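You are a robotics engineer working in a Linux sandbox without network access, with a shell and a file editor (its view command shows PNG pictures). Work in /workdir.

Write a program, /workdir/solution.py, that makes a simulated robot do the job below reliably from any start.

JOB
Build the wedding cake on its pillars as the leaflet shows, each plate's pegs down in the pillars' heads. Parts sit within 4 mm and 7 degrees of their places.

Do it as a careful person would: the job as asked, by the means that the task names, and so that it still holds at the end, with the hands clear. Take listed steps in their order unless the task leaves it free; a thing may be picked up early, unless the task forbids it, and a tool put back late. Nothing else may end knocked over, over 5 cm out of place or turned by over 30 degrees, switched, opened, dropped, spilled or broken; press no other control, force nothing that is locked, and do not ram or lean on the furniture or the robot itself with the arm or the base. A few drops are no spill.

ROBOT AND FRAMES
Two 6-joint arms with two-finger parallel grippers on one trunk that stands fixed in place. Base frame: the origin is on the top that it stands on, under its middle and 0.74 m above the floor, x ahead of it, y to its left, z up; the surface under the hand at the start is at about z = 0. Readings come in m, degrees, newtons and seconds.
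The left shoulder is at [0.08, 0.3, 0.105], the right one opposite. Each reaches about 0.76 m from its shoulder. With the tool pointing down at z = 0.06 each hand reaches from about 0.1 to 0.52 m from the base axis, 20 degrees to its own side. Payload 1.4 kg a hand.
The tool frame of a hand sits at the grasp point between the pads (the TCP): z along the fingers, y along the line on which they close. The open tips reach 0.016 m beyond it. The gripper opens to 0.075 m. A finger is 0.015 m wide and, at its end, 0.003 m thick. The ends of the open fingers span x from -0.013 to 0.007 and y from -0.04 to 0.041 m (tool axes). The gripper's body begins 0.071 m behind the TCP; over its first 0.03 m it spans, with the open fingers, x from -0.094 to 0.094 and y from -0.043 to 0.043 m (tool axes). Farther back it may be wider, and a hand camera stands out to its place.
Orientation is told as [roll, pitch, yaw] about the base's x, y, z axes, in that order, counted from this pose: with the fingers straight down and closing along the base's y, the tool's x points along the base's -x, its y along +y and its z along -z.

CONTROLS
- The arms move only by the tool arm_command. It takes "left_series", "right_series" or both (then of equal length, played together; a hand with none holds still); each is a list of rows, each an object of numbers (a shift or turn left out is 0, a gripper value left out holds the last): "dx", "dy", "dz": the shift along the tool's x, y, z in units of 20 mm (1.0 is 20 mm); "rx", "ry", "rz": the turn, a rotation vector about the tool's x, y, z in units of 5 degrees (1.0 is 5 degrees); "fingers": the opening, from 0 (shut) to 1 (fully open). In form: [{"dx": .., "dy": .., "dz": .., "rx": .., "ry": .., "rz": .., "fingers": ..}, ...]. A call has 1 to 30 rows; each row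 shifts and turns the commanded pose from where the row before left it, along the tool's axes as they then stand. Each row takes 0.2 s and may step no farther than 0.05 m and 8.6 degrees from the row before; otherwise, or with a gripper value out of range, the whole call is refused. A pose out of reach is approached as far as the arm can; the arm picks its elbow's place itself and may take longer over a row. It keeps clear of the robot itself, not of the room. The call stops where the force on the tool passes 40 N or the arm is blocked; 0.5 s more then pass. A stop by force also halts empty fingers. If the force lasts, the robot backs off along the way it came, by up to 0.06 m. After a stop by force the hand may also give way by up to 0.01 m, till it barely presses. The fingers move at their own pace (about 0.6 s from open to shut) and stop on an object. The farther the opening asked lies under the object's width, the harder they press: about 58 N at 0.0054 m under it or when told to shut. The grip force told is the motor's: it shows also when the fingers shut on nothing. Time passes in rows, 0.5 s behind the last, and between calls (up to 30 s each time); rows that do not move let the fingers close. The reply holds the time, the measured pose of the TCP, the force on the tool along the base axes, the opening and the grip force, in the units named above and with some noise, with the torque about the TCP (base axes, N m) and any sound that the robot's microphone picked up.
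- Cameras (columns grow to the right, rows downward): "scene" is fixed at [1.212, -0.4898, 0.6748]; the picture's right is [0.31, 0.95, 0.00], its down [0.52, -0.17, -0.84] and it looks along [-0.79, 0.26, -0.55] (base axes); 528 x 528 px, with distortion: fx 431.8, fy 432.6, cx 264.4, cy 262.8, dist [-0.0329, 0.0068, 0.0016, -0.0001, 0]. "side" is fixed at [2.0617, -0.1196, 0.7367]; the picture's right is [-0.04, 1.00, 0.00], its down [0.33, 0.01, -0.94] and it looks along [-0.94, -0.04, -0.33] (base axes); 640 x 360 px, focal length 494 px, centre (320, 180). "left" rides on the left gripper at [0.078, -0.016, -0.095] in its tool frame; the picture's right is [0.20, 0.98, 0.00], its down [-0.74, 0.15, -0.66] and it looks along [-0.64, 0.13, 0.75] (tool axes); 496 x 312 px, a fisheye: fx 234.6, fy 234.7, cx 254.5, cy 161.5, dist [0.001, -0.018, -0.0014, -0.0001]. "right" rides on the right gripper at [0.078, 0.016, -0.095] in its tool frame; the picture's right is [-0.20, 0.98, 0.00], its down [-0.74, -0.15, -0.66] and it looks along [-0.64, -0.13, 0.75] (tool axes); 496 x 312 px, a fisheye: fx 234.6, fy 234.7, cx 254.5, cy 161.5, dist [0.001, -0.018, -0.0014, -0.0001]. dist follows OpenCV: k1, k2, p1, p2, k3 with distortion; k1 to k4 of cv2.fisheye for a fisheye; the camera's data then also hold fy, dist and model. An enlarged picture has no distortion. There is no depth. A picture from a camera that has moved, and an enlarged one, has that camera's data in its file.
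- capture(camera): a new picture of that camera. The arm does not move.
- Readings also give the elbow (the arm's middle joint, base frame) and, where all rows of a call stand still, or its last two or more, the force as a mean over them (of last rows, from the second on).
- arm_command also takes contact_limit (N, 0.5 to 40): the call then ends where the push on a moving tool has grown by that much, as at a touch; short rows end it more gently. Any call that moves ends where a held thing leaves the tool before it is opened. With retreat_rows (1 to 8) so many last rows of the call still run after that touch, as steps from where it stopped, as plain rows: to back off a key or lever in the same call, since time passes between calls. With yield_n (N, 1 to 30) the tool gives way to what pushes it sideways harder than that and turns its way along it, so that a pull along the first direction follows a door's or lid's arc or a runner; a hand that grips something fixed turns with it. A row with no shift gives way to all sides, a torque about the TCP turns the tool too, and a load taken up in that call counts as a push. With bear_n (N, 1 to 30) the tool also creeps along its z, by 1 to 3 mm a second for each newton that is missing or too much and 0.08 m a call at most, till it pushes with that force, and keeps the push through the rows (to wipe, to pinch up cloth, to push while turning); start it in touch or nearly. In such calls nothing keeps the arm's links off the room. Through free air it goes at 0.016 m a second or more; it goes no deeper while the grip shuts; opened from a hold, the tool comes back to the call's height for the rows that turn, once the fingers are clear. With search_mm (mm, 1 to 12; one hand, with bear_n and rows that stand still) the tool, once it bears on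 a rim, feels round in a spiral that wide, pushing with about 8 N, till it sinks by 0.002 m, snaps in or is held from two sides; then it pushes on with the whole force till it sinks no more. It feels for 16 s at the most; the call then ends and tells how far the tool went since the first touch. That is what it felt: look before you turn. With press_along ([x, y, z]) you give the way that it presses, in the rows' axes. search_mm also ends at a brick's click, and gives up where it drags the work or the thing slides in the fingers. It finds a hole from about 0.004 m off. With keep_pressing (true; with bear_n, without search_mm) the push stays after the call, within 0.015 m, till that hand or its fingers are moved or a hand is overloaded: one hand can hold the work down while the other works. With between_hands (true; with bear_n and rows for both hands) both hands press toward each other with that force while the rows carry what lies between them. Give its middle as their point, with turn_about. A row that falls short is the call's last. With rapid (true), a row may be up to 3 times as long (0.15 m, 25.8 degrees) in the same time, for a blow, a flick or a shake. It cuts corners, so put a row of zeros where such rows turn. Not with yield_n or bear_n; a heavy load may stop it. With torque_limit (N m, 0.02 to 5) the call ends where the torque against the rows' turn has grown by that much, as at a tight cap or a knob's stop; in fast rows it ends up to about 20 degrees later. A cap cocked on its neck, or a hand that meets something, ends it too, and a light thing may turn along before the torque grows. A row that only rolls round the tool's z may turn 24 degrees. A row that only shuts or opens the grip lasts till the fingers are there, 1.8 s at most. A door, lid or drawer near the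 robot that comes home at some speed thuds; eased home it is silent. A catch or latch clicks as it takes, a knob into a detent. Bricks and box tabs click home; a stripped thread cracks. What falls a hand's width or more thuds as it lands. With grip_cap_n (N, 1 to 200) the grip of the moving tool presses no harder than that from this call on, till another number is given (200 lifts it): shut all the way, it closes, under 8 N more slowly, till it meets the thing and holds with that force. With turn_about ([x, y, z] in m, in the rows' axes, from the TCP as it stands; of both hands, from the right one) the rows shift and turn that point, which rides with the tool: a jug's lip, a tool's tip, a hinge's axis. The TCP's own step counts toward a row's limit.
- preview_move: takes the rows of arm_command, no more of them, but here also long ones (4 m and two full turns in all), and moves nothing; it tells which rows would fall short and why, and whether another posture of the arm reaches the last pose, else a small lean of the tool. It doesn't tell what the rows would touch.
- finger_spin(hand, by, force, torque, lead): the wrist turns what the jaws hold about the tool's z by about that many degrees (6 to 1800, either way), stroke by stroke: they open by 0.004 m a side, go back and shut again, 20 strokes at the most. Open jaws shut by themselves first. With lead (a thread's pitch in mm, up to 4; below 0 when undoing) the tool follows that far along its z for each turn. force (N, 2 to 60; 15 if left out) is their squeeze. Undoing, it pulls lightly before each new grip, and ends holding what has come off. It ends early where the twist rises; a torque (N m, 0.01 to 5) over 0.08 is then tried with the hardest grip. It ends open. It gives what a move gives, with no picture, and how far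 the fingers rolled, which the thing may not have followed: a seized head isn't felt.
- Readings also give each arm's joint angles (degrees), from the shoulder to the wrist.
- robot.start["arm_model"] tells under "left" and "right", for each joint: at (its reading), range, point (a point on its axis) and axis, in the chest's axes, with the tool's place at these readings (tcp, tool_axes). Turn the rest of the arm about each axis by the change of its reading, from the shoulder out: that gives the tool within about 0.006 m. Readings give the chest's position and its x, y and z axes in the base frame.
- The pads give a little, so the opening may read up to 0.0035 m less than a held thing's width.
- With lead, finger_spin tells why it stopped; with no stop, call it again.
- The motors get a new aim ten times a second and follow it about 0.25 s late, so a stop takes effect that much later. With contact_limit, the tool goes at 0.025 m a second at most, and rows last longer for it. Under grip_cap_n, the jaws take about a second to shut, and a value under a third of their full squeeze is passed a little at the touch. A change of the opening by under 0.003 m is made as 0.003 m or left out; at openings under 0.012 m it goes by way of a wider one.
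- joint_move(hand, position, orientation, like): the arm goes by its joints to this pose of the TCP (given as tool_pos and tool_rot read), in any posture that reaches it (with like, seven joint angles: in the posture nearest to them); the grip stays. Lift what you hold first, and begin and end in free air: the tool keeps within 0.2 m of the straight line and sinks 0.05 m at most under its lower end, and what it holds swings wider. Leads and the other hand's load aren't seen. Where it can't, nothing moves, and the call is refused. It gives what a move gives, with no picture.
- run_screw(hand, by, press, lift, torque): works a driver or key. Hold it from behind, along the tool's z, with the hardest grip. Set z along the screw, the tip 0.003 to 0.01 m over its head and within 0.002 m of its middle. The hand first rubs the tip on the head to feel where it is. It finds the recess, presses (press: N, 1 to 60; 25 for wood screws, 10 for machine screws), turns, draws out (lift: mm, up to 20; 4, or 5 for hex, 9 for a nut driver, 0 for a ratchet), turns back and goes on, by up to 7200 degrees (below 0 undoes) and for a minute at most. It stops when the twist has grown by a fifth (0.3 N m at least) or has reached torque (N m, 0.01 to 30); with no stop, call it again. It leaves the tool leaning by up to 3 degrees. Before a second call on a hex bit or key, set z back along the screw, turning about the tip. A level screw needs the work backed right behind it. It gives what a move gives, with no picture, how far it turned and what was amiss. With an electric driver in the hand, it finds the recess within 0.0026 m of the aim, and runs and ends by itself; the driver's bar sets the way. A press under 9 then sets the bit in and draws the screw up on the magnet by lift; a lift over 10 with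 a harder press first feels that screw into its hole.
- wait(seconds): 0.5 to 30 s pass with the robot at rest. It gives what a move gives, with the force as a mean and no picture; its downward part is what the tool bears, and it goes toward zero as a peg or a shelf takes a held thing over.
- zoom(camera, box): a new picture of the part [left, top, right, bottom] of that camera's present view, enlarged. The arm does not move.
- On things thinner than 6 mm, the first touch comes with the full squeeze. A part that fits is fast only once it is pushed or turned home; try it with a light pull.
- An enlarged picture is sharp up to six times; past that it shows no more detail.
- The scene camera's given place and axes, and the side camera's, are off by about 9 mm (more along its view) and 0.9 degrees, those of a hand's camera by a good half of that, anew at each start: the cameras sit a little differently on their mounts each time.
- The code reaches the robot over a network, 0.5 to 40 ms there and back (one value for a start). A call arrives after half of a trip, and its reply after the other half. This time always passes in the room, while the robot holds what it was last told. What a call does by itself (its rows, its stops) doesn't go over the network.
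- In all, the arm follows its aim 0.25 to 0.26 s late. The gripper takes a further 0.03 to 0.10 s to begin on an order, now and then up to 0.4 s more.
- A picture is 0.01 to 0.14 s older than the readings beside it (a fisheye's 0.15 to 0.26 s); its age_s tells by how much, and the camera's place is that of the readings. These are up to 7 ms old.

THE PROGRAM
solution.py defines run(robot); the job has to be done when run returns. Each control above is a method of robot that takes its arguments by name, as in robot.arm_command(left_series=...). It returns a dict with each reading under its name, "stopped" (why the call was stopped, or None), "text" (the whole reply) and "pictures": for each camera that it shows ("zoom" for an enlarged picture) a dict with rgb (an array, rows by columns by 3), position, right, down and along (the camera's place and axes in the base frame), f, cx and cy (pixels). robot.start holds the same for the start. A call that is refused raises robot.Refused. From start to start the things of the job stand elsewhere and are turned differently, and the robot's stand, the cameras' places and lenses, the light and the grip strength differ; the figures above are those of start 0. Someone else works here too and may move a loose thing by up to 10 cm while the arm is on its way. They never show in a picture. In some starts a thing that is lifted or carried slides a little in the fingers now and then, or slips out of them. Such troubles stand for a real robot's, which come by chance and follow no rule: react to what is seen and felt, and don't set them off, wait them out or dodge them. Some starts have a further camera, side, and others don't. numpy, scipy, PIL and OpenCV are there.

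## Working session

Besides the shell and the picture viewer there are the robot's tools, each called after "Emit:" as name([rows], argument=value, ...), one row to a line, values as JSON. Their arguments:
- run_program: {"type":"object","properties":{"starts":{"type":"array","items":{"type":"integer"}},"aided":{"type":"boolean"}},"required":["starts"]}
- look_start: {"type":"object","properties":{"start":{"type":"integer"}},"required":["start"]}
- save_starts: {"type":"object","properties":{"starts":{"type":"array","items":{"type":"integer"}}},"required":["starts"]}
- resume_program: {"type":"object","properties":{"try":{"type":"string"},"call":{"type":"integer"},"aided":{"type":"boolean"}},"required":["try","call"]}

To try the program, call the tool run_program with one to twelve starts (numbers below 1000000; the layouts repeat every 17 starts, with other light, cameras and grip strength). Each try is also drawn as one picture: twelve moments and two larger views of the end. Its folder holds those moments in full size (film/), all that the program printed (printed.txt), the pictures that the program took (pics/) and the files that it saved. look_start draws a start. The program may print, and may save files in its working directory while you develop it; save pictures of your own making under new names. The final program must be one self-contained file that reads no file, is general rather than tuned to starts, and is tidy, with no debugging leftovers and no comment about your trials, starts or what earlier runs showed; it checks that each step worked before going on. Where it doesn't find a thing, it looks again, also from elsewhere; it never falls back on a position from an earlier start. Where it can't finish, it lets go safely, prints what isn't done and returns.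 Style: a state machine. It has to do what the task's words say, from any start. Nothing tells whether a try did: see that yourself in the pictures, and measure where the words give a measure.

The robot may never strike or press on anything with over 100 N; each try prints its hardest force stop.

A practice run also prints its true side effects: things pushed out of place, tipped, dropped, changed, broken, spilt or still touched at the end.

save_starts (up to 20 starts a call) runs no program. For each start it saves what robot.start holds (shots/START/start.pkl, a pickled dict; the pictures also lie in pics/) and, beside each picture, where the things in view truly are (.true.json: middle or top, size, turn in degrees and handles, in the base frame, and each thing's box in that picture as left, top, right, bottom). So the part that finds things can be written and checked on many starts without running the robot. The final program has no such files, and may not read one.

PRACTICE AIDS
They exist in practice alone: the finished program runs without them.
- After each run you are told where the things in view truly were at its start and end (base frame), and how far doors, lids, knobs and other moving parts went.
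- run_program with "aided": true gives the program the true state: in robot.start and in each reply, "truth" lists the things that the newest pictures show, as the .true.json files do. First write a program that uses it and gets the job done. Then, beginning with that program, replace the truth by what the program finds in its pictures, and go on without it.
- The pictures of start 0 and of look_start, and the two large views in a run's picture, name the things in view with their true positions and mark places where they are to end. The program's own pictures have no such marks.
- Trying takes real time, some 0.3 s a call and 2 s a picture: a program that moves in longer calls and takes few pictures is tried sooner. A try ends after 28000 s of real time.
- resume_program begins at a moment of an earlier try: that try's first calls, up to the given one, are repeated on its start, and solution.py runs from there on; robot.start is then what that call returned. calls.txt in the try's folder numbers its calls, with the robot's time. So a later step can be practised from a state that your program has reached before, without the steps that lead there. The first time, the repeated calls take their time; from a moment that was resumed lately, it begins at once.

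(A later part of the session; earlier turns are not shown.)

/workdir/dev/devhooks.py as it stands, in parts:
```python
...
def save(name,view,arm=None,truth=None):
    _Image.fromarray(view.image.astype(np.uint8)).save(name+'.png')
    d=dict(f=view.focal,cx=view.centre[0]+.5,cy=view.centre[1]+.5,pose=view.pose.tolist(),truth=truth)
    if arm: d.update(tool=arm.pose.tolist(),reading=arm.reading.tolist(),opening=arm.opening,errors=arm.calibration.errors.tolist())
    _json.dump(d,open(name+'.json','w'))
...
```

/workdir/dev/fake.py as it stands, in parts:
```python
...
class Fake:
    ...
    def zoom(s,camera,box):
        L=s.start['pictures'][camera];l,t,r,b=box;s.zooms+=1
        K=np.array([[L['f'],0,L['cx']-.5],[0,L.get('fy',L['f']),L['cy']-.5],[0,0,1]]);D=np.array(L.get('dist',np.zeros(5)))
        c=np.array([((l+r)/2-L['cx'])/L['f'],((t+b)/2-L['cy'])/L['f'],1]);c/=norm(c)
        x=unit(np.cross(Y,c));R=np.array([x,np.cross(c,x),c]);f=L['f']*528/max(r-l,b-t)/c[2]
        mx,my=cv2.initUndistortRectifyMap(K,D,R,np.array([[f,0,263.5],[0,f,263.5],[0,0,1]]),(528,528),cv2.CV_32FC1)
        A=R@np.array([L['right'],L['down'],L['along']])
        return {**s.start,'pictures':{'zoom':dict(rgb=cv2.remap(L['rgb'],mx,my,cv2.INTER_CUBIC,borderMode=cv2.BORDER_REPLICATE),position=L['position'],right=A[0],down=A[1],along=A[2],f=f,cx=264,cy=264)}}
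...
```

View /tmp/z.png

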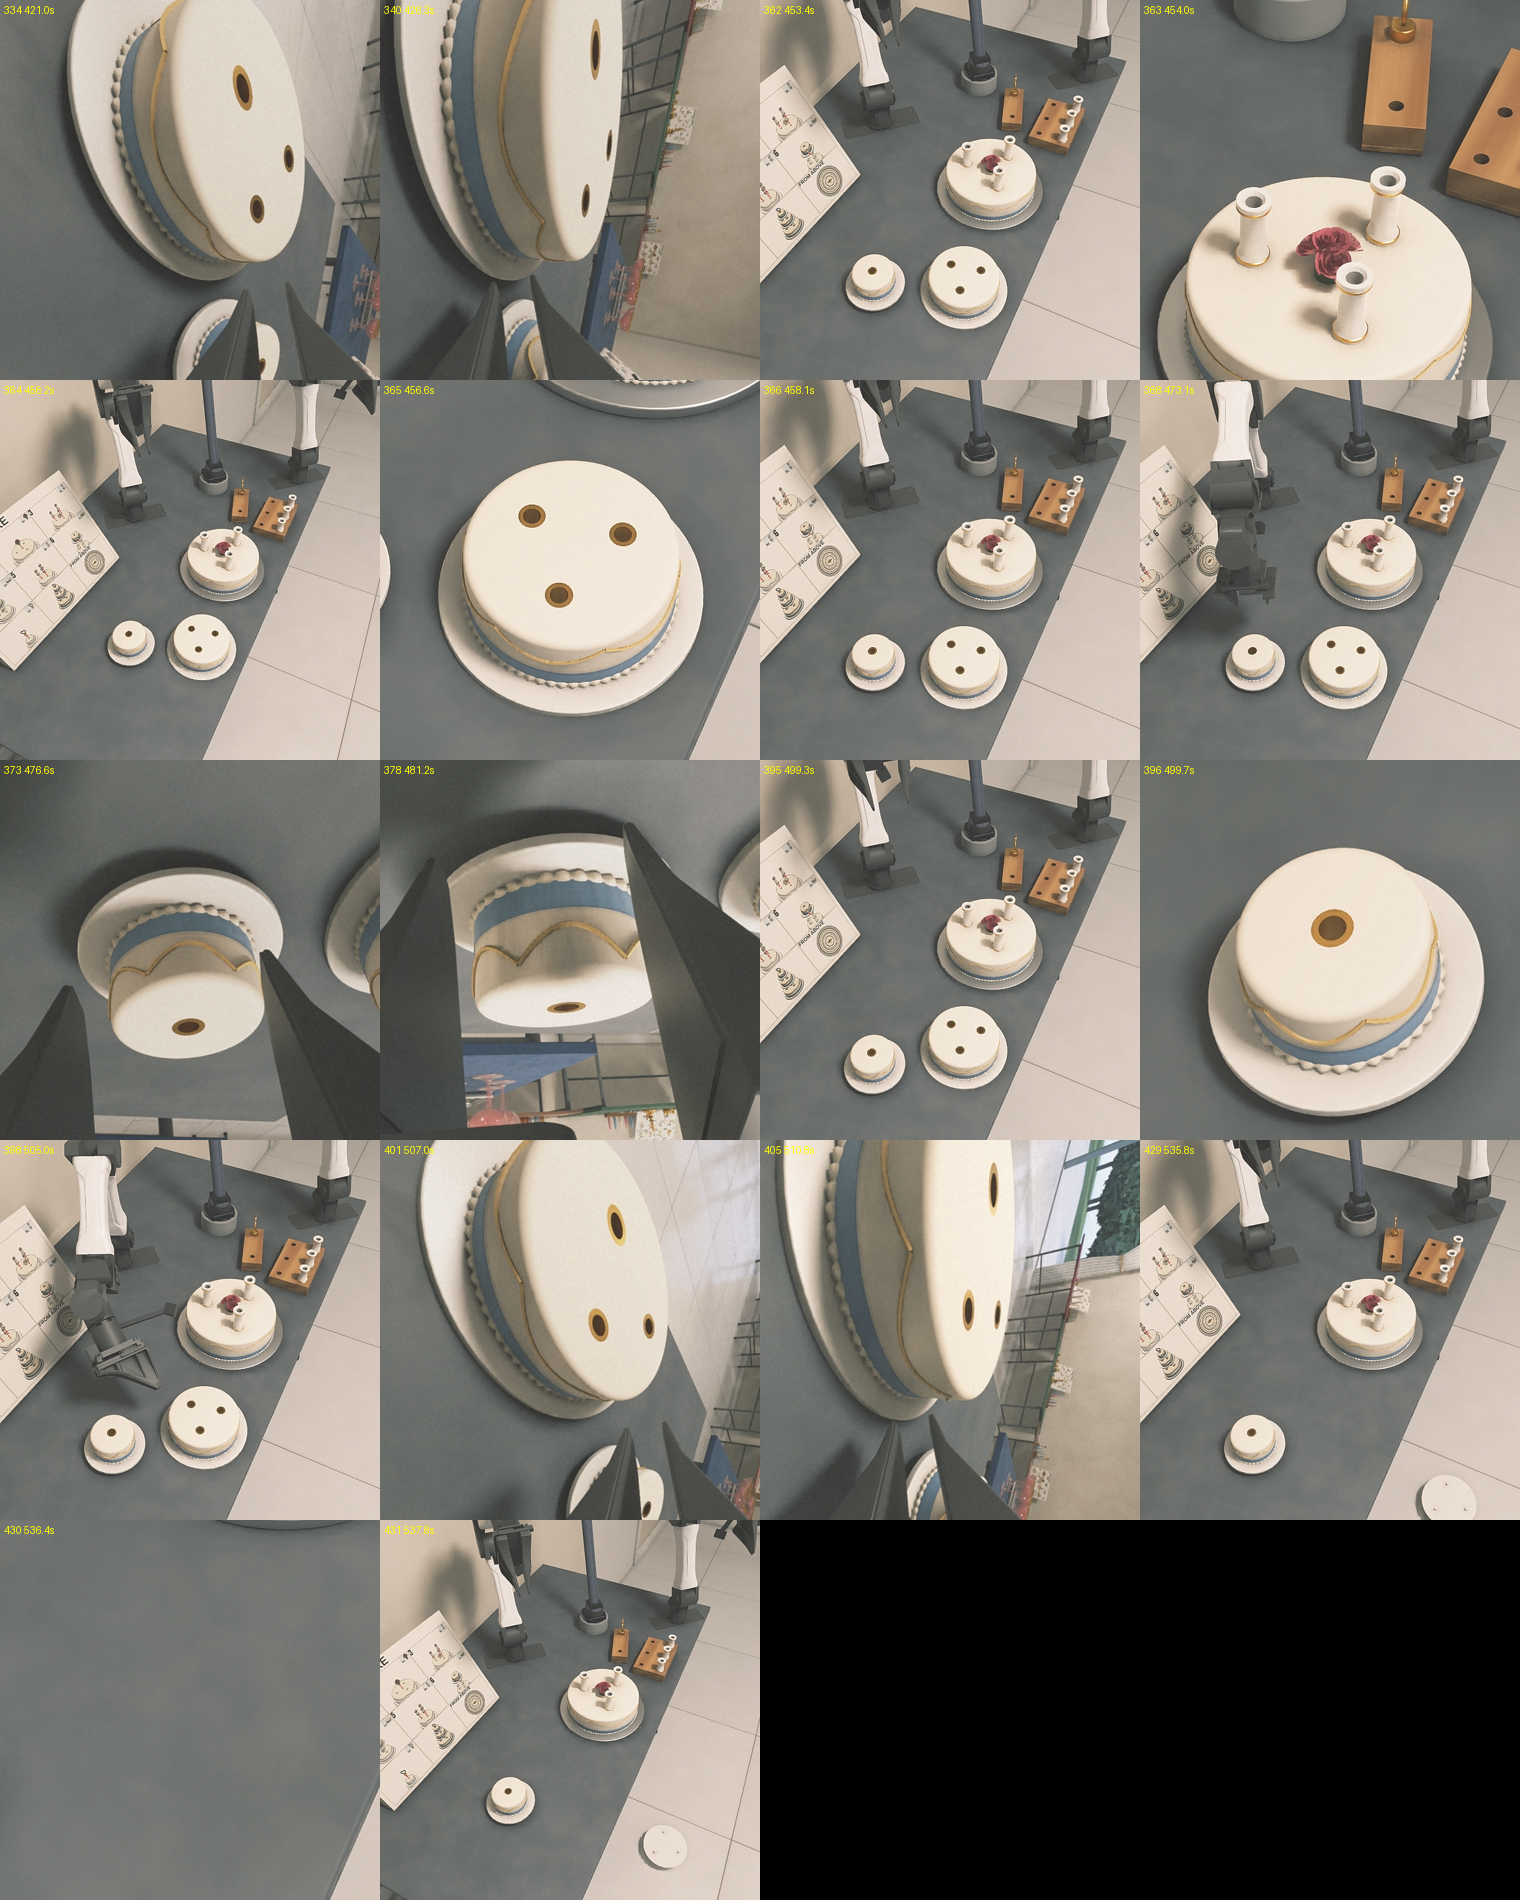

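```bash
cd /workdir; cat src/i_plans.py src/h_pilot.py
```

```text
# ---------------------------------------------------------------- choosing grips

Step = namedtuple("Step", "kind carrier seat")                  # seat: the place in the carrier's frame
Pick = namedtuple("Pick", "cost pilot thing hold spin grip")    # the grip is that on the thing turned by the spin
Pinch = namedtuple("Pinch", "cost tool ahead rise")
Nudge = namedtuple("Nudge", "cost thing tool distance")
Retake = namedtuple("Retake", "cost pilot grip sloped")         # sloped: the grip while the fingers are open

PUSH_OPENING = 56 * MM
FINGER_TIP = FINGER[0, 0]
LONGEST_TURN = 28 * DEG     # how far the closing fingers can turn the heart in its socket
SLOPES = {25 * DEG: 0, 30 * DEG: 0.5, 35 * DEG: 4.5}    # a flat and skew pinch gets the most of a plate
SKEWS = {45 * DEG: 0, 25 * DEG: 0.6, 0: 1.2}


def cheapest(options, complaint):
    best = min(options, key=lambda option: option[0], default=(np.inf,))
    if not np.isfinite(best[0]):
        raise Trouble(complaint)
    return best


def drawn_back(tools, by=Tier.clear_off):
    """For each pose a path of two: the pose, and the one with the fingers drawn off a thing."""
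    return np.stack([tools, tools @ frame(-by * Z)], 1)


def stop_short(grip, opening):
    """How far above its seat a small part has to be let go, for the fingers to keep off the cake."""
    return max(2 * MM - lowest(grip, finger_points(opening)), 1 * MM)


def best_seat(pilot, step, thing, grip, opening):
    """The cost and the pose, in its carrier's frame, of the seat that a thing is best set into with this grip."""
    tier = isinstance(step.kind, Tier)
    if not tier and stop_short(grip, opening) > 12 * MM:
        return np.inf, None
    turns = np.arange(0, 360, 120 if tier else 10) * DEG
    places = frame(step.seat) @ turn(Z, turns)
    tools = step.carrier.pose @ places @ grip
    paths = raised(tools[:, None], np.array([0, 0.5, 1]) * (step.kind.depth + 40 * MM))
    paths = np.concatenate([paths, drawn_back(tools, step.kind.clear_off)[:, 1:]], 1)
    if tier:
        costs = pilot.rate(paths, opening, without=[thing]) + 0.5 * (turns > 0)
    else:
        costs = pilot.rate(paths, opening, [step.carrier], [thing])
    if step.kind is HEART:      # unless it faces the front, it has to be turned afterwards
        costs += 2 * np.ceil(np.abs(wrap(turns, HEART.symmetry)).round(3) / LONGEST_TURN)
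    return costs.min(), places[costs.argmin()]


def rate_seating(pilot, step, part, grip, opening):
    """The cost of the best seat, and more where it would suffer if the part sat a little askew in the fingers."""
    cost = best_seat(pilot, step, part, grip, opening)[0]
    if np.isfinite(cost):
        worst = max(best_seat(pilot, step, part, grip @ turn(Y, swing), opening)[0] for swing in (-4 * DEG, 4 * DEG))
        cost += np.clip((worst - cost) / 2, 0, 6)
    return cost


def rate_grips(pilot, part, hold, grips):
    """The cost of coming down on a part with each of the grips."""
    tools = part.pose @ grips
    costs = pilot.rate(raised(tools[:, None], np.array([0, 0.035, 0.07])), hold.opening, [part.carrier], [part])
    return np.where(lowest(tools, finger_points(hold.opening)) > 1 * MM, costs, np.inf)


def plan_pick(pilots, step, parts):
    """Chooses the arm, the part and the grip for a step with a small part. A fallen part goes first; where
    no grip on it suits the seat, it is at last taken with any grip, so as to be laid down another way."""
    picks = []
    for (rank, hold), pilot in itertools.product(enumerate(step.kind.holds), pilots):
        suited = [part for part in parts if rank == 0 or part.carrier is None]
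        for heading, tilt in itertools.product(hold.headings, hold.tilts if suited else []):
            grip = hold.grip(heading, tilt)
            cost = rate_seating(pilot, step, parts[0], grip, hold.opening) + 0.5 * abs(tilt - 35 * DEG) + 10 * rank
            for part in suited:
                base = cost if part.carrier in pilot.world.blocks else min(cost - 30, 100 + 10 * (abs(tilt) < 65 * DEG))
                if np.isfinite(base):
                    costs = base + rate_grips(pilot, part, hold, turn(Z, hold.spins) @ grip)
                    picks.append(Pick(costs.min(), pilot, part, hold, hold.spins[costs.argmin()], grip))
    return cheapest(picks, f"no grip on the {step.kind.name} can be reached")


def plan_turn(pilots, heart):
    """Chooses the first of the pinches that turn the seated heart to the front, one way round or the other."""
    hold, askew, plans = HEART.holds[0], wrap(yaw_of(heart.local), HEART.symmetry), []
    grips = np.concatenate([hold.grip(heading, hold.tilts) for heading in hold.headings])

    def pinch(spin):
        rated = [(pilot, rate_grips(pilot, heart, hold, turn(Z, spin) @ grips)) for pilot in pilots]
        return min((Pick(costs.min(), pilot, heart, hold, spin, grips[costs.argmin()]) for pilot, costs in rated),
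                   key=lambda pick: pick.cost)

    for angle in (-askew, np.sign(askew) * HEART.symmetry - askew):
        pinches = [pinch(spin) for spin in np.linspace(0, angle, int(abs(angle) / LONGEST_TURN) + 2)[1:]]
        plans.append(pinches[0]._replace(cost=sum(each.cost for each in pinches)))
    return cheapest(plans, "the heart topper cannot be reached to turn it")


def pinch_opening(slope):
    """With the lower fingertip on the table, the upper one just clears the plate."""
    return (MIDDLE.deck + 1.5 * MM) / np.cos(slope) - FINGER[0, 2]


def pinch_grip(tier, slope, side, skew):
    """The tool's pose with one fingertip on the table under a tier's plate and the other at the cake.
    The fingers point past the tier's middle by `skew`, with their straight edges towards it."""
    turned, opening = pointing(0, np.pi / 2 - slope, side * np.pi / 2), pinch_opening(slope)
    up = np.sign(turned[2, 1])
    upper, lower = apply(turned, np.array([[FINGER_EDGE * (skew > 0), up * opening / 2, FINGER_TIP],
                                           [0, -up * (opening / 2 + FINGER[0, 2]), FINGER_TIP]]))
    return frame((-tier.radius * radial(side * skew) - upper) * [1, 1, 0] - lower * Z) @ turned


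def lifting(tool, ahead, rise, shares):
    """Poses on which a pinched tier is lifted while the hand comes level."""
    heading, slope = heading_of(tool), np.arcsin(-tool[2, 2])
    way = [frame(origin(tool) + share * rise * Z + share ** 2 * ahead * heading,
                 rot(np.cross(heading, Z) * slope * share) @ tool[:3, :3]) for share in shares]
    return np.stack(way, -3)


def plan_pinch(pilot, thing):
    """Chooses from where to pinch a tier on the table, and how to lift it."""
    options, plans = [], [Pinch(np.inf, None, 0, 0)]
    for slope, side, skew in itertools.product(SLOPES, (-1, 1), SKEWS):
        tools = standing(origin(thing.pose), np.arange(-120, 121, 4) * DEG) @ pinch_grip(thing.kind, slope, side, skew)
        before = backed(tools, 22 * MM)
        costs = pilot.rate(np.stack([tools, before, raised(before, 0.04), raised(before, 0.09)], 1),
                           pinch_opening(slope), [thing], room=12 * MM)
        costs += (SLOPES[slope] + SKEWS[skew]) * (1 if thing.kind is MIDDLE else 0.4)
        options += [(costs[i], tools[i]) for i in costs.argsort()[:2] if np.isfinite(costs[i])]
    for cost, tool in sorted(options, key=lambda option: option[0])[:6]:
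        ahead, rise = grid((0, 0.04, 0.08, 0.12), (0.13, 0.17, 0.21, 0.25))
        paths = lifting(tool, ahead[:, None], rise[:, None], np.linspace(0.2, 1, 5))
        costs = pilot.rate(paths, 6 * MM, without=[thing], room=12 * MM) + 8 * ahead + 6 * rise
        plans.append(Pinch(cost + costs.min(), tool, ahead[costs.argmin()], rise[costs.argmin()]))
    return min(plans, key=lambda plan: plan.cost)


def plan_nudge(pilot, wanted):
    """Chooses a push with both fingertips on some tier's plate that makes room to pinch the wanted tier."""
    world, plans = pilot.world, [Nudge(np.inf, None, None, 0)]
    loose = [tier for tier in world.tiers[1:] if tier.carrier is None]
    distances, headings = (0.04, 0.07, 0.1, 0.13, 0.16), np.arange(-120, 121, 15) * DEG
    for distance, thing, heading in itertools.product(distances, loose, headings):
        start, rims = thing.pose, thing.kind.body[1].rims()
        others = [World.MAST, pilot.arm.kinematics.turret] + world.solids([thing])
        way = frame(np.linspace(0, 1, 5)[:, None] * distance * radial(heading)) @ start
        room = clearance(apply(way, rims), 0, others)
        if (min(plan.cost for plan in plans) < 5 + 30 * distance or room.min() < min(room[0] - 2 * MM, 15 * MM)
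                or not world.on_table(apply(way[-1], 0.75 * rims))):
            continue
        tips = frame([-np.sqrt(thing.kind.plate ** 2 - (PUSH_OPENING / 2) ** 2), 0, 6 * MM])
        tools = standing(origin(start), heading) @ tips @ pointing(0, np.radians([20, 35, 50])) @ frame(-FINGER_TIP * Z)
        before = backed(tools, 25 * MM)
        costs = pilot.rate(np.stack([raised(before, 0.09), before, tools, backed(tools, -distance)], 1), PUSH_OPENING,
                           without=[thing], room=12 * MM)
        if np.isfinite(costs.min()):
            thing.put(way[-1])
            cost = costs.min() + plan_pinch(pilot, wanted).cost + 10 * distance
            thing.put(start)
            plans.append(Nudge(cost, thing, tools[costs.argmin()], distance))
    return min(plans, key=lambda plan: plan.cost)


def rim_grips(pilot, step, tier):
    """The grips with a tier's plate flat between the fingers, each with its cost at the seat."""
    grips = [tier.kind.hold.grip(heading, np.pi / 2, roll)
             for heading, roll in itertools.product(np.arange(0, 360, 10) * DEG, (-90 * DEG, 90 * DEG))]
    return [(best_seat(pilot, step, tier, grip, tier.kind.hold.opening)[0], grip) for grip in grips]


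def between_hands(giver, taker, given, grip, opening):
    """The least room between two hands with these grips, also while either is drawn back."""
    mine, theirs = (pilot.arm.kinematics.hand_spheres for pilot in (giver, taker))
    hand = finger_solids(opening) + [RAIL, Balls(mine[:, :3], mine[:, 3])]
    tools = (inv(drawn_back(given[None]))[0, :, None] @ drawn_back(grip[None])).reshape(-1, 4, 4)
    return min(clearance(apply(tools, theirs[:, :3]), theirs[:, 3], hand).min(),
               clearance(apply(tools, finger_points(opening)), 0, hand).min())


def plan_handover(giver, taker, step, tier):
    """Chooses where the held tier is handed over, and the taker's grip."""
    given, near = inv(tier.local), (origin(tier.pose) + origin(step.carrier.pose)) / 2
    x, y, z, yaw = grid(np.arange(0.4, 0.66, 0.05), np.arange(-0.3, 0.11, 0.05), (0.17, 0.22, 0.27, 0.32),
                        np.arange(0, 360, 15) * DEG)
    places, opening, plans = standing(np.c_[x, y, z], yaw), tier.kind.hold.opening, []
    room = clearance(apply(places, tier.kind.body[1].rims()), 0, giver.world.solids([tier]))
    costs = giver.rate(drawn_back(places @ given), opening, room=40 * MM)
    costs += 4 * norm(origin(places) - near) + np.where(room > 45 * MM, 0, np.inf)
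    kept = costs.argsort()[:300]
    places, costs = places[kept], costs[kept]
    for seating, grip in rim_grips(taker, step, tier):
        gap = between_hands(giver, taker, given, grip, opening)
        if gap > 30 * MM and np.isfinite(seating):
            total = costs + seating + taker.rate(drawn_back(places @ grip), opening, without=[tier], room=40 * MM)
            total += max(70 * MM / gap, 1)
            plans.append((total.min(), places[total.argmin()], grip))
    return cheapest(plans, f"there is no place to hand the {tier.kind.name} over")[1:]


def plan_retake(giver, taker, step, tier):
    """Chooses the arm and the grip for a tier that rests askew on its pillars or has fallen over."""
    slopes, opening, plans = np.radians([0] if tier.carrier else range(-36, 37, 6)), tier.kind.hold.opening, []
    tips = frame(np.outer(FINGER_TIP - opening / 2 * np.abs(np.sin(slopes)), Z)) @ turn(X, slopes)
    for (seating, grip), pilot in itertools.product(rim_grips(taker, step, tier), (giver, taker)):
        sloped = grip @ tips @ frame(-FINGER_TIP * Z)
        tools = tier.pose @ sloped
        paths = np.concatenate([drawn_back(tools), raised(tools[:, None], np.array([0.5, 1]) * lift_of(tier))], 1)
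        costs = pilot.rate(paths, opening, without=[tier], room=12 * MM) + 20 * np.abs(slopes)
        costs += min(seating, 20) if pilot is taker else 8
        plans.append(Retake(costs.min(), pilot, grip, sloped[costs.argmin()]))
    return cheapest(plans, f"the {tier.kind.name} cannot be taken up again")


def lift_of(tier):
    return 40 * MM if tier.carrier else 120 * MM


def plan_stow(pilot, part):
    """Gives the cost, the step and the seat for putting a held part into a free hole of a block."""
    world, plans = pilot.world, [(np.inf, None, None)]
    for step in [Step(part.kind, base, socket) for base, socket in world.free_holes(part) if base in world.blocks]:
        cost, seat = best_seat(pilot, step, part, inv(part.local), pilot.arm.wide)
        plans.append((cost, step, seat))
    return min(plans, key=lambda plan: plan[0])


def plan_set_down(pilot, thing):
    """Chooses a free place on the table for what the hand holds. Gives the tool's pose at which
    the load touches it, and that from which the fingers leave: a tier is let down flat first."""
    arm, tier = pilot.arm, pilot.has_tier()
    fingers, axis = finger_points(arm.wide), thing.local[:3, 2]
    points = np.r_[pilot.load_points(), fingers[fingers[:, 2] > 0]]
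    tilts = [62 * DEG] if tier else [5 * DEG, np.clip(wrap(np.arctan2(axis[2], -axis[0]), np.pi), -40 * DEG, 40 * DEG)]
    x, y, heading, tilt = grid(np.arange(0.2, 0.7, 0.03), np.arange(-0.5, 0.2, 0.03),
                               np.arange(-120, 121, 20) * DEG, tilts)
    tools = frame(np.c_[x, y, 0 * x]) @ pointing(heading, tilt, np.sign(axis[1]) * 90 * DEG * tier)
    room = clearance(apply(tools, points) * [1, 1, 0] + 5 * MM * Z, 0, pilot.obstacles())
    kept = pilot.world.on_table(apply(tools, points), 20 * MM) & (room > 10 * MM)
    tools, room = tools[kept], room[kept]
    touch = raised(tools, -lowest(tools, points))
    leave = raised(tools, 2 * MM - lowest(tools, fingers)) if tier else touch
    costs = pilot.rate(np.stack([touch, raised(touch, 60 * MM), leave, backed(leave, 25 * MM)], 1), arm.wide)
    costs += 100 * MM / room + 3 * norm(origin(touch) - origin(arm.pose))
    if not tier:
        costs += rate_lying(pilot, thing.kind, touch @ thing.local)
    return cheapest(zip(costs, touch, leave), "there is no free place on the table")[1:]


def rate_lying(pilot, kind, poses):
    """The cost of letting a small part go in these poses: it should lie down where it can be gripped well."""
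    head, hold = heading_of(poses), kind.holds[1]
    lying = standing(origin(poses) * [1, 1, 0], np.arctan2(head[:, 0], -head[:, 1])) @ kind.rests[0]
    costs = pilot.rate((lying @ hold.grip(-np.pi / 2, 70 * DEG))[:, None], hold.opening, room=50 * MM)
    return np.minimum(costs, 20) + 10 * poses[:, 2, 2] ** 2


# ---------------------------------------------------------------- finding room for an arm

class Pilot:
    """Rates an arm's poses by the room round them, and finds clear ways between them."""

    PARKED = np.radians([0, -20, 70, 65, 90, 0])
    EFFORT = np.array([2, 2, 1.5, 1, 0.7, 0.4])
    LOOSE_THINGS = slab([-2, -2, -1], [2, 2, 0.09])

    def __init__(self, world, arm, other):
        self.world, self.arm, self.other = world, arm, other
        self.whim, self.chance = 0.0, np.random.default_rng(0)      # noise on the costs varies a second try

    def load(self):
        return [thing for thing in self.world.things if thing.carrier is self.arm]

    def load_points(self):
        """Points round what the hand holds, in the tool's frame."""
        return np.reshape([solid.moved(thing.local).rims() for thing in self.load()
                           for solid in thing.kind.body + thing.kind.feet], (-1, 3))

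    def has_tier(self):
        return any(isinstance(thing.kind, Tier) for thing in self.load())

    def obstacles(self, without=()):
        robot = [World.MAST, self.arm.kinematics.turret] + self.other.solids()
        return robot + self.world.solids([*without, *self.load()])

    def gaps(self, q, solids, opening):
        """The room round the arm, the fingers and their load at each set of joint angles."""
        points = apply(self.arm.calibration.tool(q), np.r_[finger_points(opening), self.load_points()])
        return np.minimum(clearance(*self.arm.calibration.spheres(q), solids), clearance(points, 0, solids))

    def rate(self, paths, opening, work=(), without=(), room=20 * MM):
        """The cost of each row of tool poses; the fingers may come close to the things in `work`."""
        q = self.arm.calibration.joints(paths)
        slack = self.arm.kinematics.slack(q).min(-1)
        costs, ok = np.full(slack.shape, np.inf), slack > 3 * DEG
        if ok.any():
            q, slack = q[ok], slack[ok]
            body = clearance(*self.arm.calibration.spheres(q), [World.TABLE] + self.obstacles(without))
            fingers = clearance(apply(paths[ok], finger_points(opening)), 0, self.obstacles([*work, *without]))
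            gap = np.minimum(body, 2 * fingers).min(-1)
            wrist = norm(q[:, 0, 4:] - [np.pi / 2, 0])
            stretch = np.maximum(1 - (q[..., 2].min(-1) - Kinematics.STRETCHED) / (17 * DEG), 0)
            cost = np.maximum(room / np.maximum(gap, 1e-4), 1) ** 1.5 + np.maximum(15 * DEG / slack, 1) / 2
            cost += 0.3 * wrist + 3 * stretch ** 2
            costs[ok] = np.where(gap > 3 * MM, cost + self.whim * self.chance.random(len(cost)), np.inf)
        return costs

    def waypoints(self, start, goal):
        """Sets of joint angles above the direct way; a load keeps the tilt it would have on that way."""
        share, rise, out, nod = grid(np.linspace(0, 1, 4), (0, 0.05, 0.1, 0.17), (-0.07, 0, 0.07),
                                     (0,) if self.has_tier() else (0, 25 * DEG))
        q = start + share[:, None] * (goal - start)
        poses = self.arm.calibration.tool(q)
        nods = rot(-nod[:, None] * radial(q[:, 0] + np.pi / 2))
        q = self.arm.calibration.joints(frame(origin(poses) + rise[:, None] * Z + out[:, None] * radial(q[:, 0]),
                                              nods @ poses[:, :3, :3]))
        return q[self.arm.kinematics.slack(q) > 3 * DEG]

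    def route(self, goal, opening):
        """The shortest way to the joint angles, with as much room as can be had."""
        solids, start = [World.TABLE] + self.obstacles(), self.arm.joints
        nodes = np.r_[[start, goal], self.waypoints(start, goal)]
        gaps = self.gaps(nodes, solids, opening)
        for room in (60 * MM, 30 * MM, 12 * MM):
            lengths = cdist(nodes * self.EFFORT, nodes * self.EFFORT) + 0.1
            lengths[:, 2:][:, gaps[2:] < room] = np.inf
            needed, clear = np.minimum(gaps, room) - 4 * MM, set()
            for _ in range(120):
                before, way = dijkstra(lengths, indices=0, return_predecessors=True)[1], [1]
                if before[1] < 0:
                    break
                while way[0]:
                    way.insert(0, before[way[0]])
                for a, b in set(zip(way, way[1:])) - clear:
                    share = np.linspace(0, 1, 8 + int(8 * lengths[a, b]))
                    along = self.gaps(nodes[a] + share[:, None] * (nodes[b] - nodes[a]), solids, opening)
                    if (along < needed[a] + share ** 2 * (3 - 2 * share) * (needed[b] - needed[a])).any():
                        lengths[a, b] = np.inf
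                        break
                    clear.add((a, b))
                else:
                    return list(nodes[way[1:]])
        raise Trouble(f"there is no clear way for the {self.arm.side} arm")

    def go(self, pose, opening=None):
        self.travel(self.arm.kinematics.inverse(self.arm.reading_for(pose)), opening)

    def travel(self, goal, opening=None):
        stops = self.route(goal, max(self.arm.opening, opening or 0))
        self.arm.swing(stops, 20 * MM if self.load() else 35 * MM, opening=opening)

    def park(self):
        if np.abs(self.arm.joints - self.PARKED).max() > 5 * DEG and not self.has_tier():
            self.travel(self.PARKED)

    def withdraw(self, back):
        """Takes a hand that is close to something back, if it is empty, and up into free air."""
        arm = self.arm
        if not self.load():
            arm.open()
        if self.gaps(arm.joints, [World.TABLE] + self.obstacles(), arm.opening) < 20 * MM:
            behind = backed(arm.pose, 0 if self.load() else back)
            for pose in raised(behind, np.array([0, 0.02, 0.04, 0.06])):
                if arm.slack(pose) > 0:
                    arm.shift(pose)

    def lookouts(self, centre, count):
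        """Postures, as unlike each other as can be, from which the hand's camera sees a point."""
        ahead = centre - self.arm.kinematics.foot
        aside, tilt, roll, bearing, distance = grid(range(-50, 51, 20), (15, 35, 55, 75), range(-80, 81, 40),
                                                    (-30, 0, 30), np.array([0.21, 0.27]) + 0.05 * (centre[2] < 0.05))
        turned = pointing(np.arctan2(ahead[1], ahead[0]) + aside * DEG, tilt * DEG, roll * DEG)
        sight = unit(np.c_[np.tan(bearing * DEG), 0 * bearing - 0.3, 0 * bearing + 1]) * distance[:, None]
        poses = frame(centre - origin(turned @ self.arm.mount @ frame(sight))) @ turned
        q = self.arm.calibration.joints(poses)
        from_above = origin(poses @ self.arm.mount)[:, 2] - centre[2] > distance / 2
        q = q[(self.arm.kinematics.slack(q) > 8 * DEG) & from_above]
        q = q[self.gaps(q, [self.LOOSE_THINGS] + self.obstacles(), FULL_OPENING) > 50 * MM] if len(q) else q
        if not len(q):
            return []
        chosen = [q[norm(q - np.median(q, 0)).argmin()]]
        while len(chosen) < count:
            chosen.append(q[cdist(q * self.EFFORT, chosen * self.EFFORT).min(1).argmax()])
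        tour = [chosen.pop(0)]
        while chosen:
            tour.append(chosen.pop(norm((chosen - tour[-1]) * self.EFFORT).argmin()))
        return tour
```

```bash
cd /workdir; cat src/e_arm.py src/c_things.py
```

```text
# ---------------------------------------------------------------- calibration

Sighting = namedtuple("Sighting", "joints camera seen target of_fingers weight")


def weight_of(found, floor):
    """Turns a fit's misfit into standard deviations; `floor` is the least error of its position."""
    covariance = inv(found.information + np.eye(6)) + np.diag([0.1 * DEG] * 3 + [floor] * 3) ** 2
    return np.linalg.cholesky(inv(covariance)).T


class Calibration:
    """The errors of an arm's readings: of its camera's mount, its foot, and its joints' zeros and sag."""

    MOUNT, FOOT, OFFSET, SAG = (slice(6 * i, 6 * i + 6) for i in range(4))
    SPREAD = np.r_[[0.008] * 3, [0.004] * 3, [0.015] * 6, [0.04] * 6, 1e-6, 0.001, 0.001, 0.005, 0.007, 1e-6]

    def __init__(self, kinematics):
        self.kinematics = kinematics
        self.errors = np.zeros(24)
        self.sightings = []

    @property
    def base(self):
        return frame(self.kinematics.foot) @ twist(self.errors[self.FOOT]) @ frame(-self.kinematics.foot)

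    def bend(self, q):
        return self.errors[self.OFFSET] + self.errors[self.SAG] * self.kinematics.gravity(q)

    def tool(self, q):
        """The true poses of the tool at these joint readings."""
        return self.base @ self.kinematics.forward(q + self.bend(q))

    def joints(self, pose):
        """The joint readings at which the tool truly has these poses; NaN where it is out of reach."""
        q = self.kinematics.inverse(inv(self.base) @ pose)
        known = np.nan_to_num(q)
        return q - self.bend(known - self.bend(known))

    def spheres(self, q):
        centres, radii = self.kinematics.spheres(q + self.bend(q))
        return apply(self.base, centres), radii

    def camera(self, stated, q):
        return self.tool(q) @ inv(self.kinematics.forward(q)) @ stated @ twist(self.errors[self.MOUNT])

    def add(self, view, found, target=None):
        """Notes how a thing with a known pose, or else the hand's own fingers, appeared in a view."""
        fingers = target is None
        self.sightings.append(Sighting(view.joints, view.stated, inv(view.pose) @ found.pose,
                                       np.eye(4) if fingers else target, fingers,
                                       weight_of(found, 0.1 * MM if fingers else 0.5 * MM)))
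        noted = Sighting(*map(np.array, zip(*self.sightings)))

        def misfits(errors):
            self.errors = errors
            targets = np.where(noted.of_fingers[:, None, None], self.tool(noted.joints), noted.target)
            misses = untwist(inv(self.camera(noted.camera, noted.joints) @ noted.seen) @ targets)
            return np.r_[(noted.weight @ misses[..., None]).ravel(), errors / self.SPREAD]

        self.errors = least_squares(misfits, self.errors, loss="soft_l1", f_scale=2, ftol=1e-4, x_scale=self.SPREAD).x


# ---------------------------------------------------------------- moving an arm

class Link:
    """Calls the robot and keeps its latest readings."""

    def __init__(self, robot):
        self.robot, self.reply = robot, robot.start

    def call(self, control, **arguments):
        try:
            self.reply = {**self.reply, **getattr(self.robot, control)(**arguments)}
        except self.robot.Refused as refusal:
            raise Trouble(f"{control} was refused: {refusal}") from None
        return self.reply


class Arm:
    """Moves one arm. The poses given to it are true ones; it keeps track of the commanded pose."""

    def __init__(self, link, side):
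        start = link.robot.start
        self.link, self.side = link, side
        self.kinematics = Kinematics(start["arm_model"][side], np.array(start["chest position"]))
        self.calibration = Calibration(self.kinematics)
        self.command, self.wide = self.reading, FULL_OPENING
        self.mount = inv(self.reading) @ stated_pose(start["pictures"][side])

    @property
    def reading(self):
        angles = Rotation.from_euler("xyz", self.link.reply[self.side + "_tool_rot"], degrees=True)
        return frame(self.link.reply[self.side + "_tool_pos"], angles.as_matrix()) @ turn(Y, np.pi)

    @property
    def joints(self):
        return self.kinematics.inverse(self.reading)

    @property
    def pose(self):
        return self.calibration.tool(self.joints)

    @property
    def opening(self):
        return self.link.reply[self.side + "_grip_width"]

    def holds(self, width=None):
        """Whether the shut fingers have met something, of this width if one is given."""
        return self.opening > 1 * MM and (width is None or abs(self.opening - width) < 6 * MM)

    def hand_solids(self):
        pose = self.pose
        return [solid.moved(pose) for solid in finger_solids(self.opening) + [RAIL]]

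    def solids(self):
        return self.hand_solids() + [Balls(*self.calibration.spheres(self.joints)), self.kinematics.turret]

    def slack(self, poses):
        return self.kinematics.slack(self.calibration.joints(poses))

    def reading_for(self, pose):
        if self.slack(pose) < -3 * DEG:
            raise Trouble(f"a pose is out of the {self.side} arm's reach")
        return self.kinematics.forward(self.calibration.joints(pose))

    def play(self, commands, opening=None, **options):
        """Runs through commanded poses, one row each."""
        for first in range(0, len(commands), 30):
            rows = []
            for pose in commands[first:first + 30]:
                step = untwist(inv(self.command) @ pose)
                values = np.r_[step[:3] / (5 * DEG), step[3:] / (20 * MM)]
                rows.append(dict(zip(("rx", "ry", "rz", "dx", "dy", "dz"), map(float, values))))
                self.command = pose
            if opening is not None:
                rows[0]["fingers"] = float(min(opening / FULL_OPENING, 1))
                self.wide = opening or self.wide
            reply = self.link.call("arm_command", **{self.side + "_series": rows}, **options)
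            if reply["stopped"] or "out of reach" in reply["text"]:
                self.link.call("wait", seconds=0.5)
                self.command = self.reading
                raise Trouble(f"the {self.side} arm stopped: {reply['stopped'] or 'out of reach'}")

    def rest(self, rows=1, opening=None, **options):
        self.play([self.command] * rows, opening, **options)

    def line(self, command, pace, **options):
        """Goes straight to a commanded pose, by at most `pace` metres a row."""
        step = untwist(inv(self.command) @ command)
        count = rows_for(step[None], pace)
        self.play([self.command @ twist(step * (i + 1) / count) for i in range(count)], **options)

    def swing(self, stops, pace, **options):
        """Goes through sets of joint angles, with all joints turning evenly between them."""
        commands = []
        for start, end in zip([self.kinematics.inverse(self.command), *stops], stops):
            path = self.kinematics.forward(np.linspace(start, end, 41))
            count = rows_for(untwist(inv(path[:-1]) @ path[1:]), pace)
            commands += list(self.kinematics.forward(np.linspace(start, end, count + 1)[1:]))
        self.play(commands, **options)

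    def shift(self, pose, pace=10 * MM, **options):
        """Goes straight to a pose, keeping the command's lead over the joints' friction."""
        self.line(self.command @ inv(self.reading) @ self.reading_for(pose), pace, **options)

    def settle(self, pose, tries=4, tolerance=0.6 * MM):
        """Trims the command until the tool rests at the pose."""
        wanted = self.reading_for(pose)
        for _ in range(tries):
            miss = untwist(inv(self.reading) @ wanted)
            if norm(miss[3:]) < tolerance and norm(miss[:3]) < 0.7 * DEG:
                break
            self.line(self.command @ twist(miss * np.repeat([0.7, 0.9], 3)), 10 * MM)

    def approach(self, poses):
        """Goes through the poses, trimming at each, and comes to rest at the last."""
        for pose in poses:
            self.shift(pose, 8 * MM)
            self.settle(pose, tries=1)
        self.settle(poses[-1], tries=2)

    def lower(self, poses):
        """Lets a load down through the poses, and stops before it would be pressed on anything."""
        for pose in poses:
            self.shift(pose, 5 * MM)
            if origin(self.pose)[2] - origin(pose)[2] > 4.5 * MM:
                raise Trouble("the peg does not go in")
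            self.settle(pose, tries=1)

    def land(self, pose):
        """Feels for the table, glides just above it so as not to jam, and sets the fingertip down at the pose."""
        hovering = self.command
        self.shift(raised(self.pose, -10 * MM), 3 * MM)
        pose = raised(pose, origin(self.pose)[2] - origin(pose)[2])
        self.line(hovering, 5 * MM)
        self.approach(raised(backed(pose, np.array([20, 12, 4]) * MM), 2.5 * MM))
        self.shift(raised(pose, -2.5 * MM), 3 * MM)
        self.shift(frame((origin(pose) - origin(self.pose)) * [1, 1, 0]) @ self.pose, 3 * MM)

    def open(self):
        """Opens the fingers as wide as they were before the grip."""
        self.rest(3, opening=self.wide)

    def relax(self, in_place=False):
        """Stops bearing a load that rests on something. To leave one that can slide in place,
        the command keeps its lead to the side."""
        lead = (origin(self.command) - origin(self.reading)) * [1, 1, 0] * in_place
        self.line(frame(lead) @ self.reading, 3 * MM)


def rows_for(steps, pace):
    most = max(norm(steps[:, 3:]).max() / pace, norm(steps[:, :3]).max() / min(5 * pace, 7 * DEG))
    return int(len(steps) * most) + 1


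# ---------------------------------------------------------------- the kinds of things

SOCKET_BORE, SOCKET_RING = 5.6 * MM, 8.7 * MM
PEG_LENGTH = 22 * MM
THIRDS = radial(np.radians([90, 210, 330]))


class Hold(namedtuple("Hold", "height depth width opening force headings tilts spins",
                      defaults=([0.0], np.arange(20, 71, 10) * DEG, np.arange(0, 360, 10) * DEG))):
    """A way to grip a thing at a height on its axis, which comes to lie `depth` before the TCP.
    The spins are turns about that axis after which the thing ends up the same in the fingers."""

    def grip(self, heading, tilt, roll=0.0):
        """The tool's pose in the thing's frame."""
        return frame(self.height * Z) @ pointing(heading, tilt, roll) @ frame(-self.depth * Z)


# the tilts of a fingertip grip, which takes a lying part off the table
ACROSS = np.r_[50:90:5, 90:136:15, -135:-44:15] * DEG


class Tier:
    """A cake on its plate. The origin is below the middle, on the level that the tier stands on.
    Its pegs sink in by `depth`, and the fingers come off it when drawn back by `clear_off`."""

    symmetry, depth, clear_off = 120 * DEG, 11 * MM, 50 * MM

    def __init__(self, name, radius, height, ribbon, plate, under, deck, sockets, pegs):
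        self.name, self.radius, self.height, self.ribbon = name, radius, height, ribbon
        self.plate, self.under, self.deck, self.sockets, self.pegs = plate, under, deck, sockets, pegs
        self.body = [post(radius, deck, height), post(plate, under, deck)]
        self.core = [post(radius - 2 * MM, deck, height - 2 * MM), post(radius + 4 * MM, deck, deck + 5 * MM),
                     post(plate - 2 * MM, under + 1 * MM, deck - 1 * MM)]
        self.feet = [post(5 * MM, 0, under, peg) for peg in pegs]
        self.middle, self.reach = height / 2 * Z, plate + 15 * MM
        self.hold = Hold((under + deck) / 2, radius + 18.5 * MM, deck - under, 24 * MM, 200)
        self.likeness = self.symmetry if len(sockets) > 1 else self.symmetry / 2    # as seen from above
        leans = turn(X, np.array([np.pi, np.arctan2(height - deck, radius - plate)]))
        self.overturned, self.sidelong = raised(leans, -lowest(leans, np.r_[self.body[0].rims(), self.body[1].rims()]))

    def outline(self, eye):
        """The edges that look the same however the tier is turned."""
        sketch = Sketch(eye)
        count = int(1500 * self.radius) + 40
        sketch.circle(self.ribbon * Z, self.radius + 0.3 * MM, count, WARMER, on_wall=True)
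        sketch.rim(self.height * Z, self.radius, 5 * MM, 1, count)
        sketch.flanks((self.ribbon + 2 * MM) * Z, self.height - self.ribbon - 7 * MM, self.radius, 8)
        sketch.rim(self.deck * Z, self.plate, 1 * MM, 1, count)
        sketch.rim(self.under * Z, self.plate, 1 * MM, -1, count)
        out = radial(np.arange(count) * 2 * np.pi / count)
        crease = self.plate * out + self.under * Z
        both_seen = np.minimum(sketch.facing(crease, out), sketch.facing(crease, -Z)) > 0.3
        sketch.add(crease, np.cross(Z, out), out, ANY, both_seen)
        return sketch.edges(self.core)

    def peg_edges(self, eye):
        sketch = Sketch(eye)
        for peg in self.pegs:
            sketch.flanks(peg + 4 * MM * Z, self.under - 4.5 * MM, 4.35 * MM, 6)
            sketch.dome(peg + 4 * MM * Z, 4.35 * MM, 12)
        return sketch.edges([self.body[1]])

    def edges(self, eye):
        """The outline, and what tells how the tier is turned: its sockets, its garland and its pegs."""
        sketch = Sketch(eye)
        for socket in self.sockets:
            sketch.circle(socket, SOCKET_BORE, 20, LIGHTER)
            sketch.circle(socket, SOCKET_RING, 20, BLUER)
        angles = np.arange(61) * 6 * DEG
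        heights = self.height - 8.2 * MM - 13.1 * MM * np.abs(np.sin(3 * angles))
        garland = (self.radius + 0.6 * MM) * radial(angles) + np.outer(heights, Z)
        sketch.wire(garland, 1.15 * MM, BLUER, sketch.facing(garland[1:], radial(angles[1:] - 3 * DEG)) > 0.3)
        return joined(self.outline(eye), sketch.edges(self.core[2:]), self.peg_edges(eye))


class Part:
    """A small part on a peg. The origin is where it rests on a socket's rim."""

    symmetry, depth, clear_off = None, PEG_LENGTH, 30 * MM
    feet = [post(5.2 * MM, -PEG_LENGTH, 0)]

    def __init__(self, name, height, body, core, holds, rests):
        """The first hold is for the upright part; one by the peg is added, which serves only to move it.
        Each of the ways it rests when fallen is a lean, a turn about its axis and the height of its middle."""
        self.name, self.height, self.body, self.core = name, height, body, core
        by_peg = holds[-1]._replace(height=-10 * MM, depth=9 * MM, width=10 * MM, opening=22 * MM, force=30)
        self.holds = holds + [by_peg]
        self.middle, self.reach = (height - PEG_LENGTH) / 2 * Z, height / 2 + 22 * MM
        self.rests = np.array([frame(rise * Z) @ turn(X, lean * DEG) @ turn(Z, spin * DEG) @ frame(-self.middle)
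                               for lean, spin, rise in rests])

    def edges(self, eye):
        sketch = Sketch(eye)
        sketch.flanks(-16 * MM * Z, 15 * MM, 5.05 * MM, 10)
        sketch.flanks(-21.5 * MM * Z, 5.5 * MM, 5.05 * MM, 5, foot_radius=2.1 * MM)
        self.draw(sketch)
        return sketch.edges(self.core)

    outline = edges


class Pillar(Part):
    def __init__(self, name, height):
        core = [post(8.5 * MM, 0, height - 4 * MM), post(11 * MM, 0.5 * MM, 4 * MM),
                post(11 * MM, height - 8 * MM, height - 4.5 * MM)]
        body = [post(9.5 * MM, 0, height), post(12 * MM, 0, 5 * MM), post(12 * MM, height - 7 * MM, height)]
        holds = [Hold(height - 8 * MM, 0, 24 * MM, 38 * MM, 20),
                 Hold(height - 5 * MM, 9 * MM, 24 * MM, 35 * MM, 30, tilts=ACROSS),
                 Hold(15 * MM, 9 * MM, 18 * MM, 29 * MM, 30, tilts=ACROSS)]
        super().__init__(name, height, body, core, holds, [(90, 0, 12 * MM), (180, 0, (height + PEG_LENGTH) / 2)])

    def draw(self, sketch):
        top = self.height
        sketch.flanks(9 * MM * Z, top - 21 * MM, 8.9 * MM, 16, foot_radius=9.35 * MM)
        for height, radius, colour in ((2.3 * MM, 12.15 * MM, WARMER), (4.7 * MM, 11.45 * MM, -WARMER),
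                                       (top - 6.2 * MM, 12.15 * MM, WARMER), (top - 4.2 * MM, 11.95 * MM, -WARMER)):
            sketch.circle(height * Z, radius, 32, colour, on_wall=True)
        sketch.circle(top * Z, 12 * MM, 40, ANY)
        sketch.circle(top * Z, 8.1 * MM, 24, ANY)
        sketch.rim(0 * Z, 11.85 * MM, 0.3 * MM, -1, 40)


class Posy(Part):
    def __init__(self):
        body = [post(11 * MM, 0, 18 * MM), post(22 * MM, 18 * MM, 39 * MM)]
        core = [post(10 * MM, 0.5 * MM, 12 * MM), post(19 * MM, 19 * MM, 30 * MM)]
        holds = [Hold(31 * MM, 0, 44 * MM, 58 * MM, 10), Hold(31 * MM, 4 * MM, 44 * MM, 58 * MM, 10, tilts=ACROSS)]
        super().__init__("rose posy", 39 * MM, body, core, holds, [(64, 0, 16 * MM), (180, 0, 31 * MM)])

    def draw(self, sketch):
        sketch.flanks(1 * MM * Z, 9 * MM, 11 * MM, 8)
        sketch.rim(0 * Z, 11 * MM, 0.4 * MM, -1, 48)

    def outline(self, eye):
        """The green stem and, roughly, the red roses."""
        sketch = Sketch(eye)
        sketch.rim(37 * MM * Z, 20 * MM, 9 * MM, 1, 40, -REDDER)
        sketch.rim(19 * MM * Z, 20 * MM, 9 * MM, -1, 40, -REDDER)
        stem = self.edges(eye)
        return joined(sketch.edges(self.core[:1]), stem._replace(colours=stem.colours - 2 * GREENER))


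class Heart(Part):
    """It is held by the faces of its wire, which turn it to lie flat between the fingers, or else by its foot."""

    symmetry = 180 * DEG

    def __init__(self):
        body = [post(11 * MM, 0, 12 * MM), slab(np.array([-25, -2.5, 24]) * MM, np.array([25, 2.5, 55]) * MM)]
        holds = [Hold(36 * MM, 0, 5 * MM, 44 * MM, 20, np.radians([0, 180]), np.arange(25, 86, 10) * DEG,
                      np.arange(-20, 21, 5) * DEG),
                 Hold(6 * MM, 9 * MM, 22 * MM, 33 * MM, 30, np.radians([75, 90, 105, 255, 270, 285]),
                      ACROSS[abs(ACROSS) > 58 * DEG], np.zeros(1))]
        super().__init__("heart topper", 55 * MM, body, [post(10 * MM, 0.5 * MM, 11 * MM)], holds,
                         [(102, 0, 9 * MM), (76, 90, 15 * MM)])

    def draw(self, sketch):
        sketch.flanks(1 * MM * Z, 9 * MM, 11 * MM, 8)
        sketch.rim(0 * Z, 11 * MM, 0.3 * MM, -1, 48)
        sketch.rim(12 * MM * Z, 11 * MM, 1.5 * MM, 1, 48)
        t = np.linspace(0.35, np.pi - 0.55, 19)
        height = 34.8 + 1.39 * (13 * np.cos(t) - 5 * np.cos(2 * t) - 2 * np.cos(3 * t) - np.cos(4 * t))
        for side in (-1, 1):
            sketch.wire(np.c_[side * 22.6 * np.sin(t) ** 3, 0 * t, height] * MM, 2.4 * MM)

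    def outline(self, eye):
        """Its edges, with gold on their inner side."""
        edges = self.edges(eye)
        return edges._replace(colours=edges.colours - WARMER)


class Block:
    """A wooden block with holes that the parts stand in."""

    likeness, height, feet = 360 * DEG, 31 * MM, []

    def __init__(self, name, length, width, parts):
        self.name, self.parts = name, [kind for kind, _, _ in parts]
        self.sockets = np.array([[x * MM, y * MM, self.height] for _, x, y in parts])
        self.body = [slab([-length / 2, -width / 2, 0], [length / 2, width / 2, self.height])]
        self.middle, self.reach = 35 * MM * Z, np.hypot(length, width) / 2 + 15 * MM

    def outline(self, eye):
        sketch = Sketch(eye)
        sketch.box(self.body[0], 3 * MM, -WARMER)
        return sketch.edges()

    def edges(self, eye):
        sketch = Sketch(eye)
        sketch.box(self.body[0], 3 * MM, -WARMER, creases=True)
        for socket in self.sockets:
            sketch.circle(socket, 6.2 * MM, 14, LIGHTER)
        return sketch.edges()


class Leaflet:
    """A board that leans back from its lower edge."""

    name, likeness, feet, sockets = "leaflet", 360 * DEG, [], []
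    middle, reach = np.array([0, -0.02, 0.133]), 0.28
    body = [slab([-0.21, 0, -0.002], [0.21, 0.301, 0]).moved(frame([0, -0.0965, 0.003]) @ turn(X, 60 * DEG))]

    def edges(self, eye):
        sketch = Sketch(eye)
        if sketch.facing(self.middle, self.body[0].pose[:3, 2]) > 0.4:
            sketch.box(self.body[0], 8 * MM, -LIGHTER)
        return sketch.edges()

    outline = edges


BOTTOM = Tier("bottom tier", 100 * MM, 72 * MM, 28.4 * MM, 122 * MM, 0.0, 10 * MM,
              np.r_[55 * THIRDS + 72 * Z, [72 * Z]] * MM, np.zeros((0, 3)))
MIDDLE = Tier("middle tier", 68 * MM, 67 * MM, 33.4 * MM, 86 * MM, 11 * MM, 17 * MM,
              (34 * THIRDS + 67 * Z) * MM, 55 * MM * THIRDS)
TOP = Tier("top tier", 40 * MM, 62 * MM, 33.6 * MM, 58 * MM, 11 * MM, 17 * MM,
           np.array([62 * MM * Z]), 34 * MM * THIRDS)
TALL, SHORT, POSY, HEART = Pillar("tall pillar", 56 * MM), Pillar("short pillar", 40 * MM), Posy(), Heart()
PILLAR_BLOCK = Block("pillar block", 160 * MM, 100 * MM,
                     [(kind, x, y) for kind, y in ((TALL, 30), (SHORT, -30)) for x in (-60, 0, 60)])
TRIMMINGS_BLOCK = Block("trimmings block", 140 * MM, 50 * MM, [(POSY, -45, 0), (HEART, 45, 0)])
LEAFLET = Leaflet()
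```

```bash
cd /workdir; cat > solution.py <<'E'
import numpy as np
from PIL import Image
def show(robot, r, tag):
    print(tag, r['time'], r['right_tool_pos'], r['right_tool_rot'], r['right_grip_width'], r['right_force'], r.get('stopped'), [l for l in r.get('text','').split('\n') if 'ound' in l])
def pics(robot, tag):
    r=robot.zoom(camera='scene', box=[150,230,370,450])
    Image.fromarray(r['pictures']['zoom']['rgb']).save(f'o_{tag}_scene.png')
    for t in r.get('truth',[]):
        if 'middle' in str(t.get('name','')): print('   ',t)
    r=robot.capture(camera='right')
    Image.fromarray(r['pictures']['right']['rgb']).save(f'o_{tag}_right.png')
def run(robot):
    show(robot, robot.start, 'start')
    pics(robot,'a')
    r=robot.arm_command(right_series=[{'fingers':0.0},{},{}], grip_cap_n=200); show(robot,r,'closed')
    pics(robot,'b')
    r=robot.wait(seconds=1); show(robot,r,'wait')
    pics(robot,'c')
E
```

```text
(no output)
```

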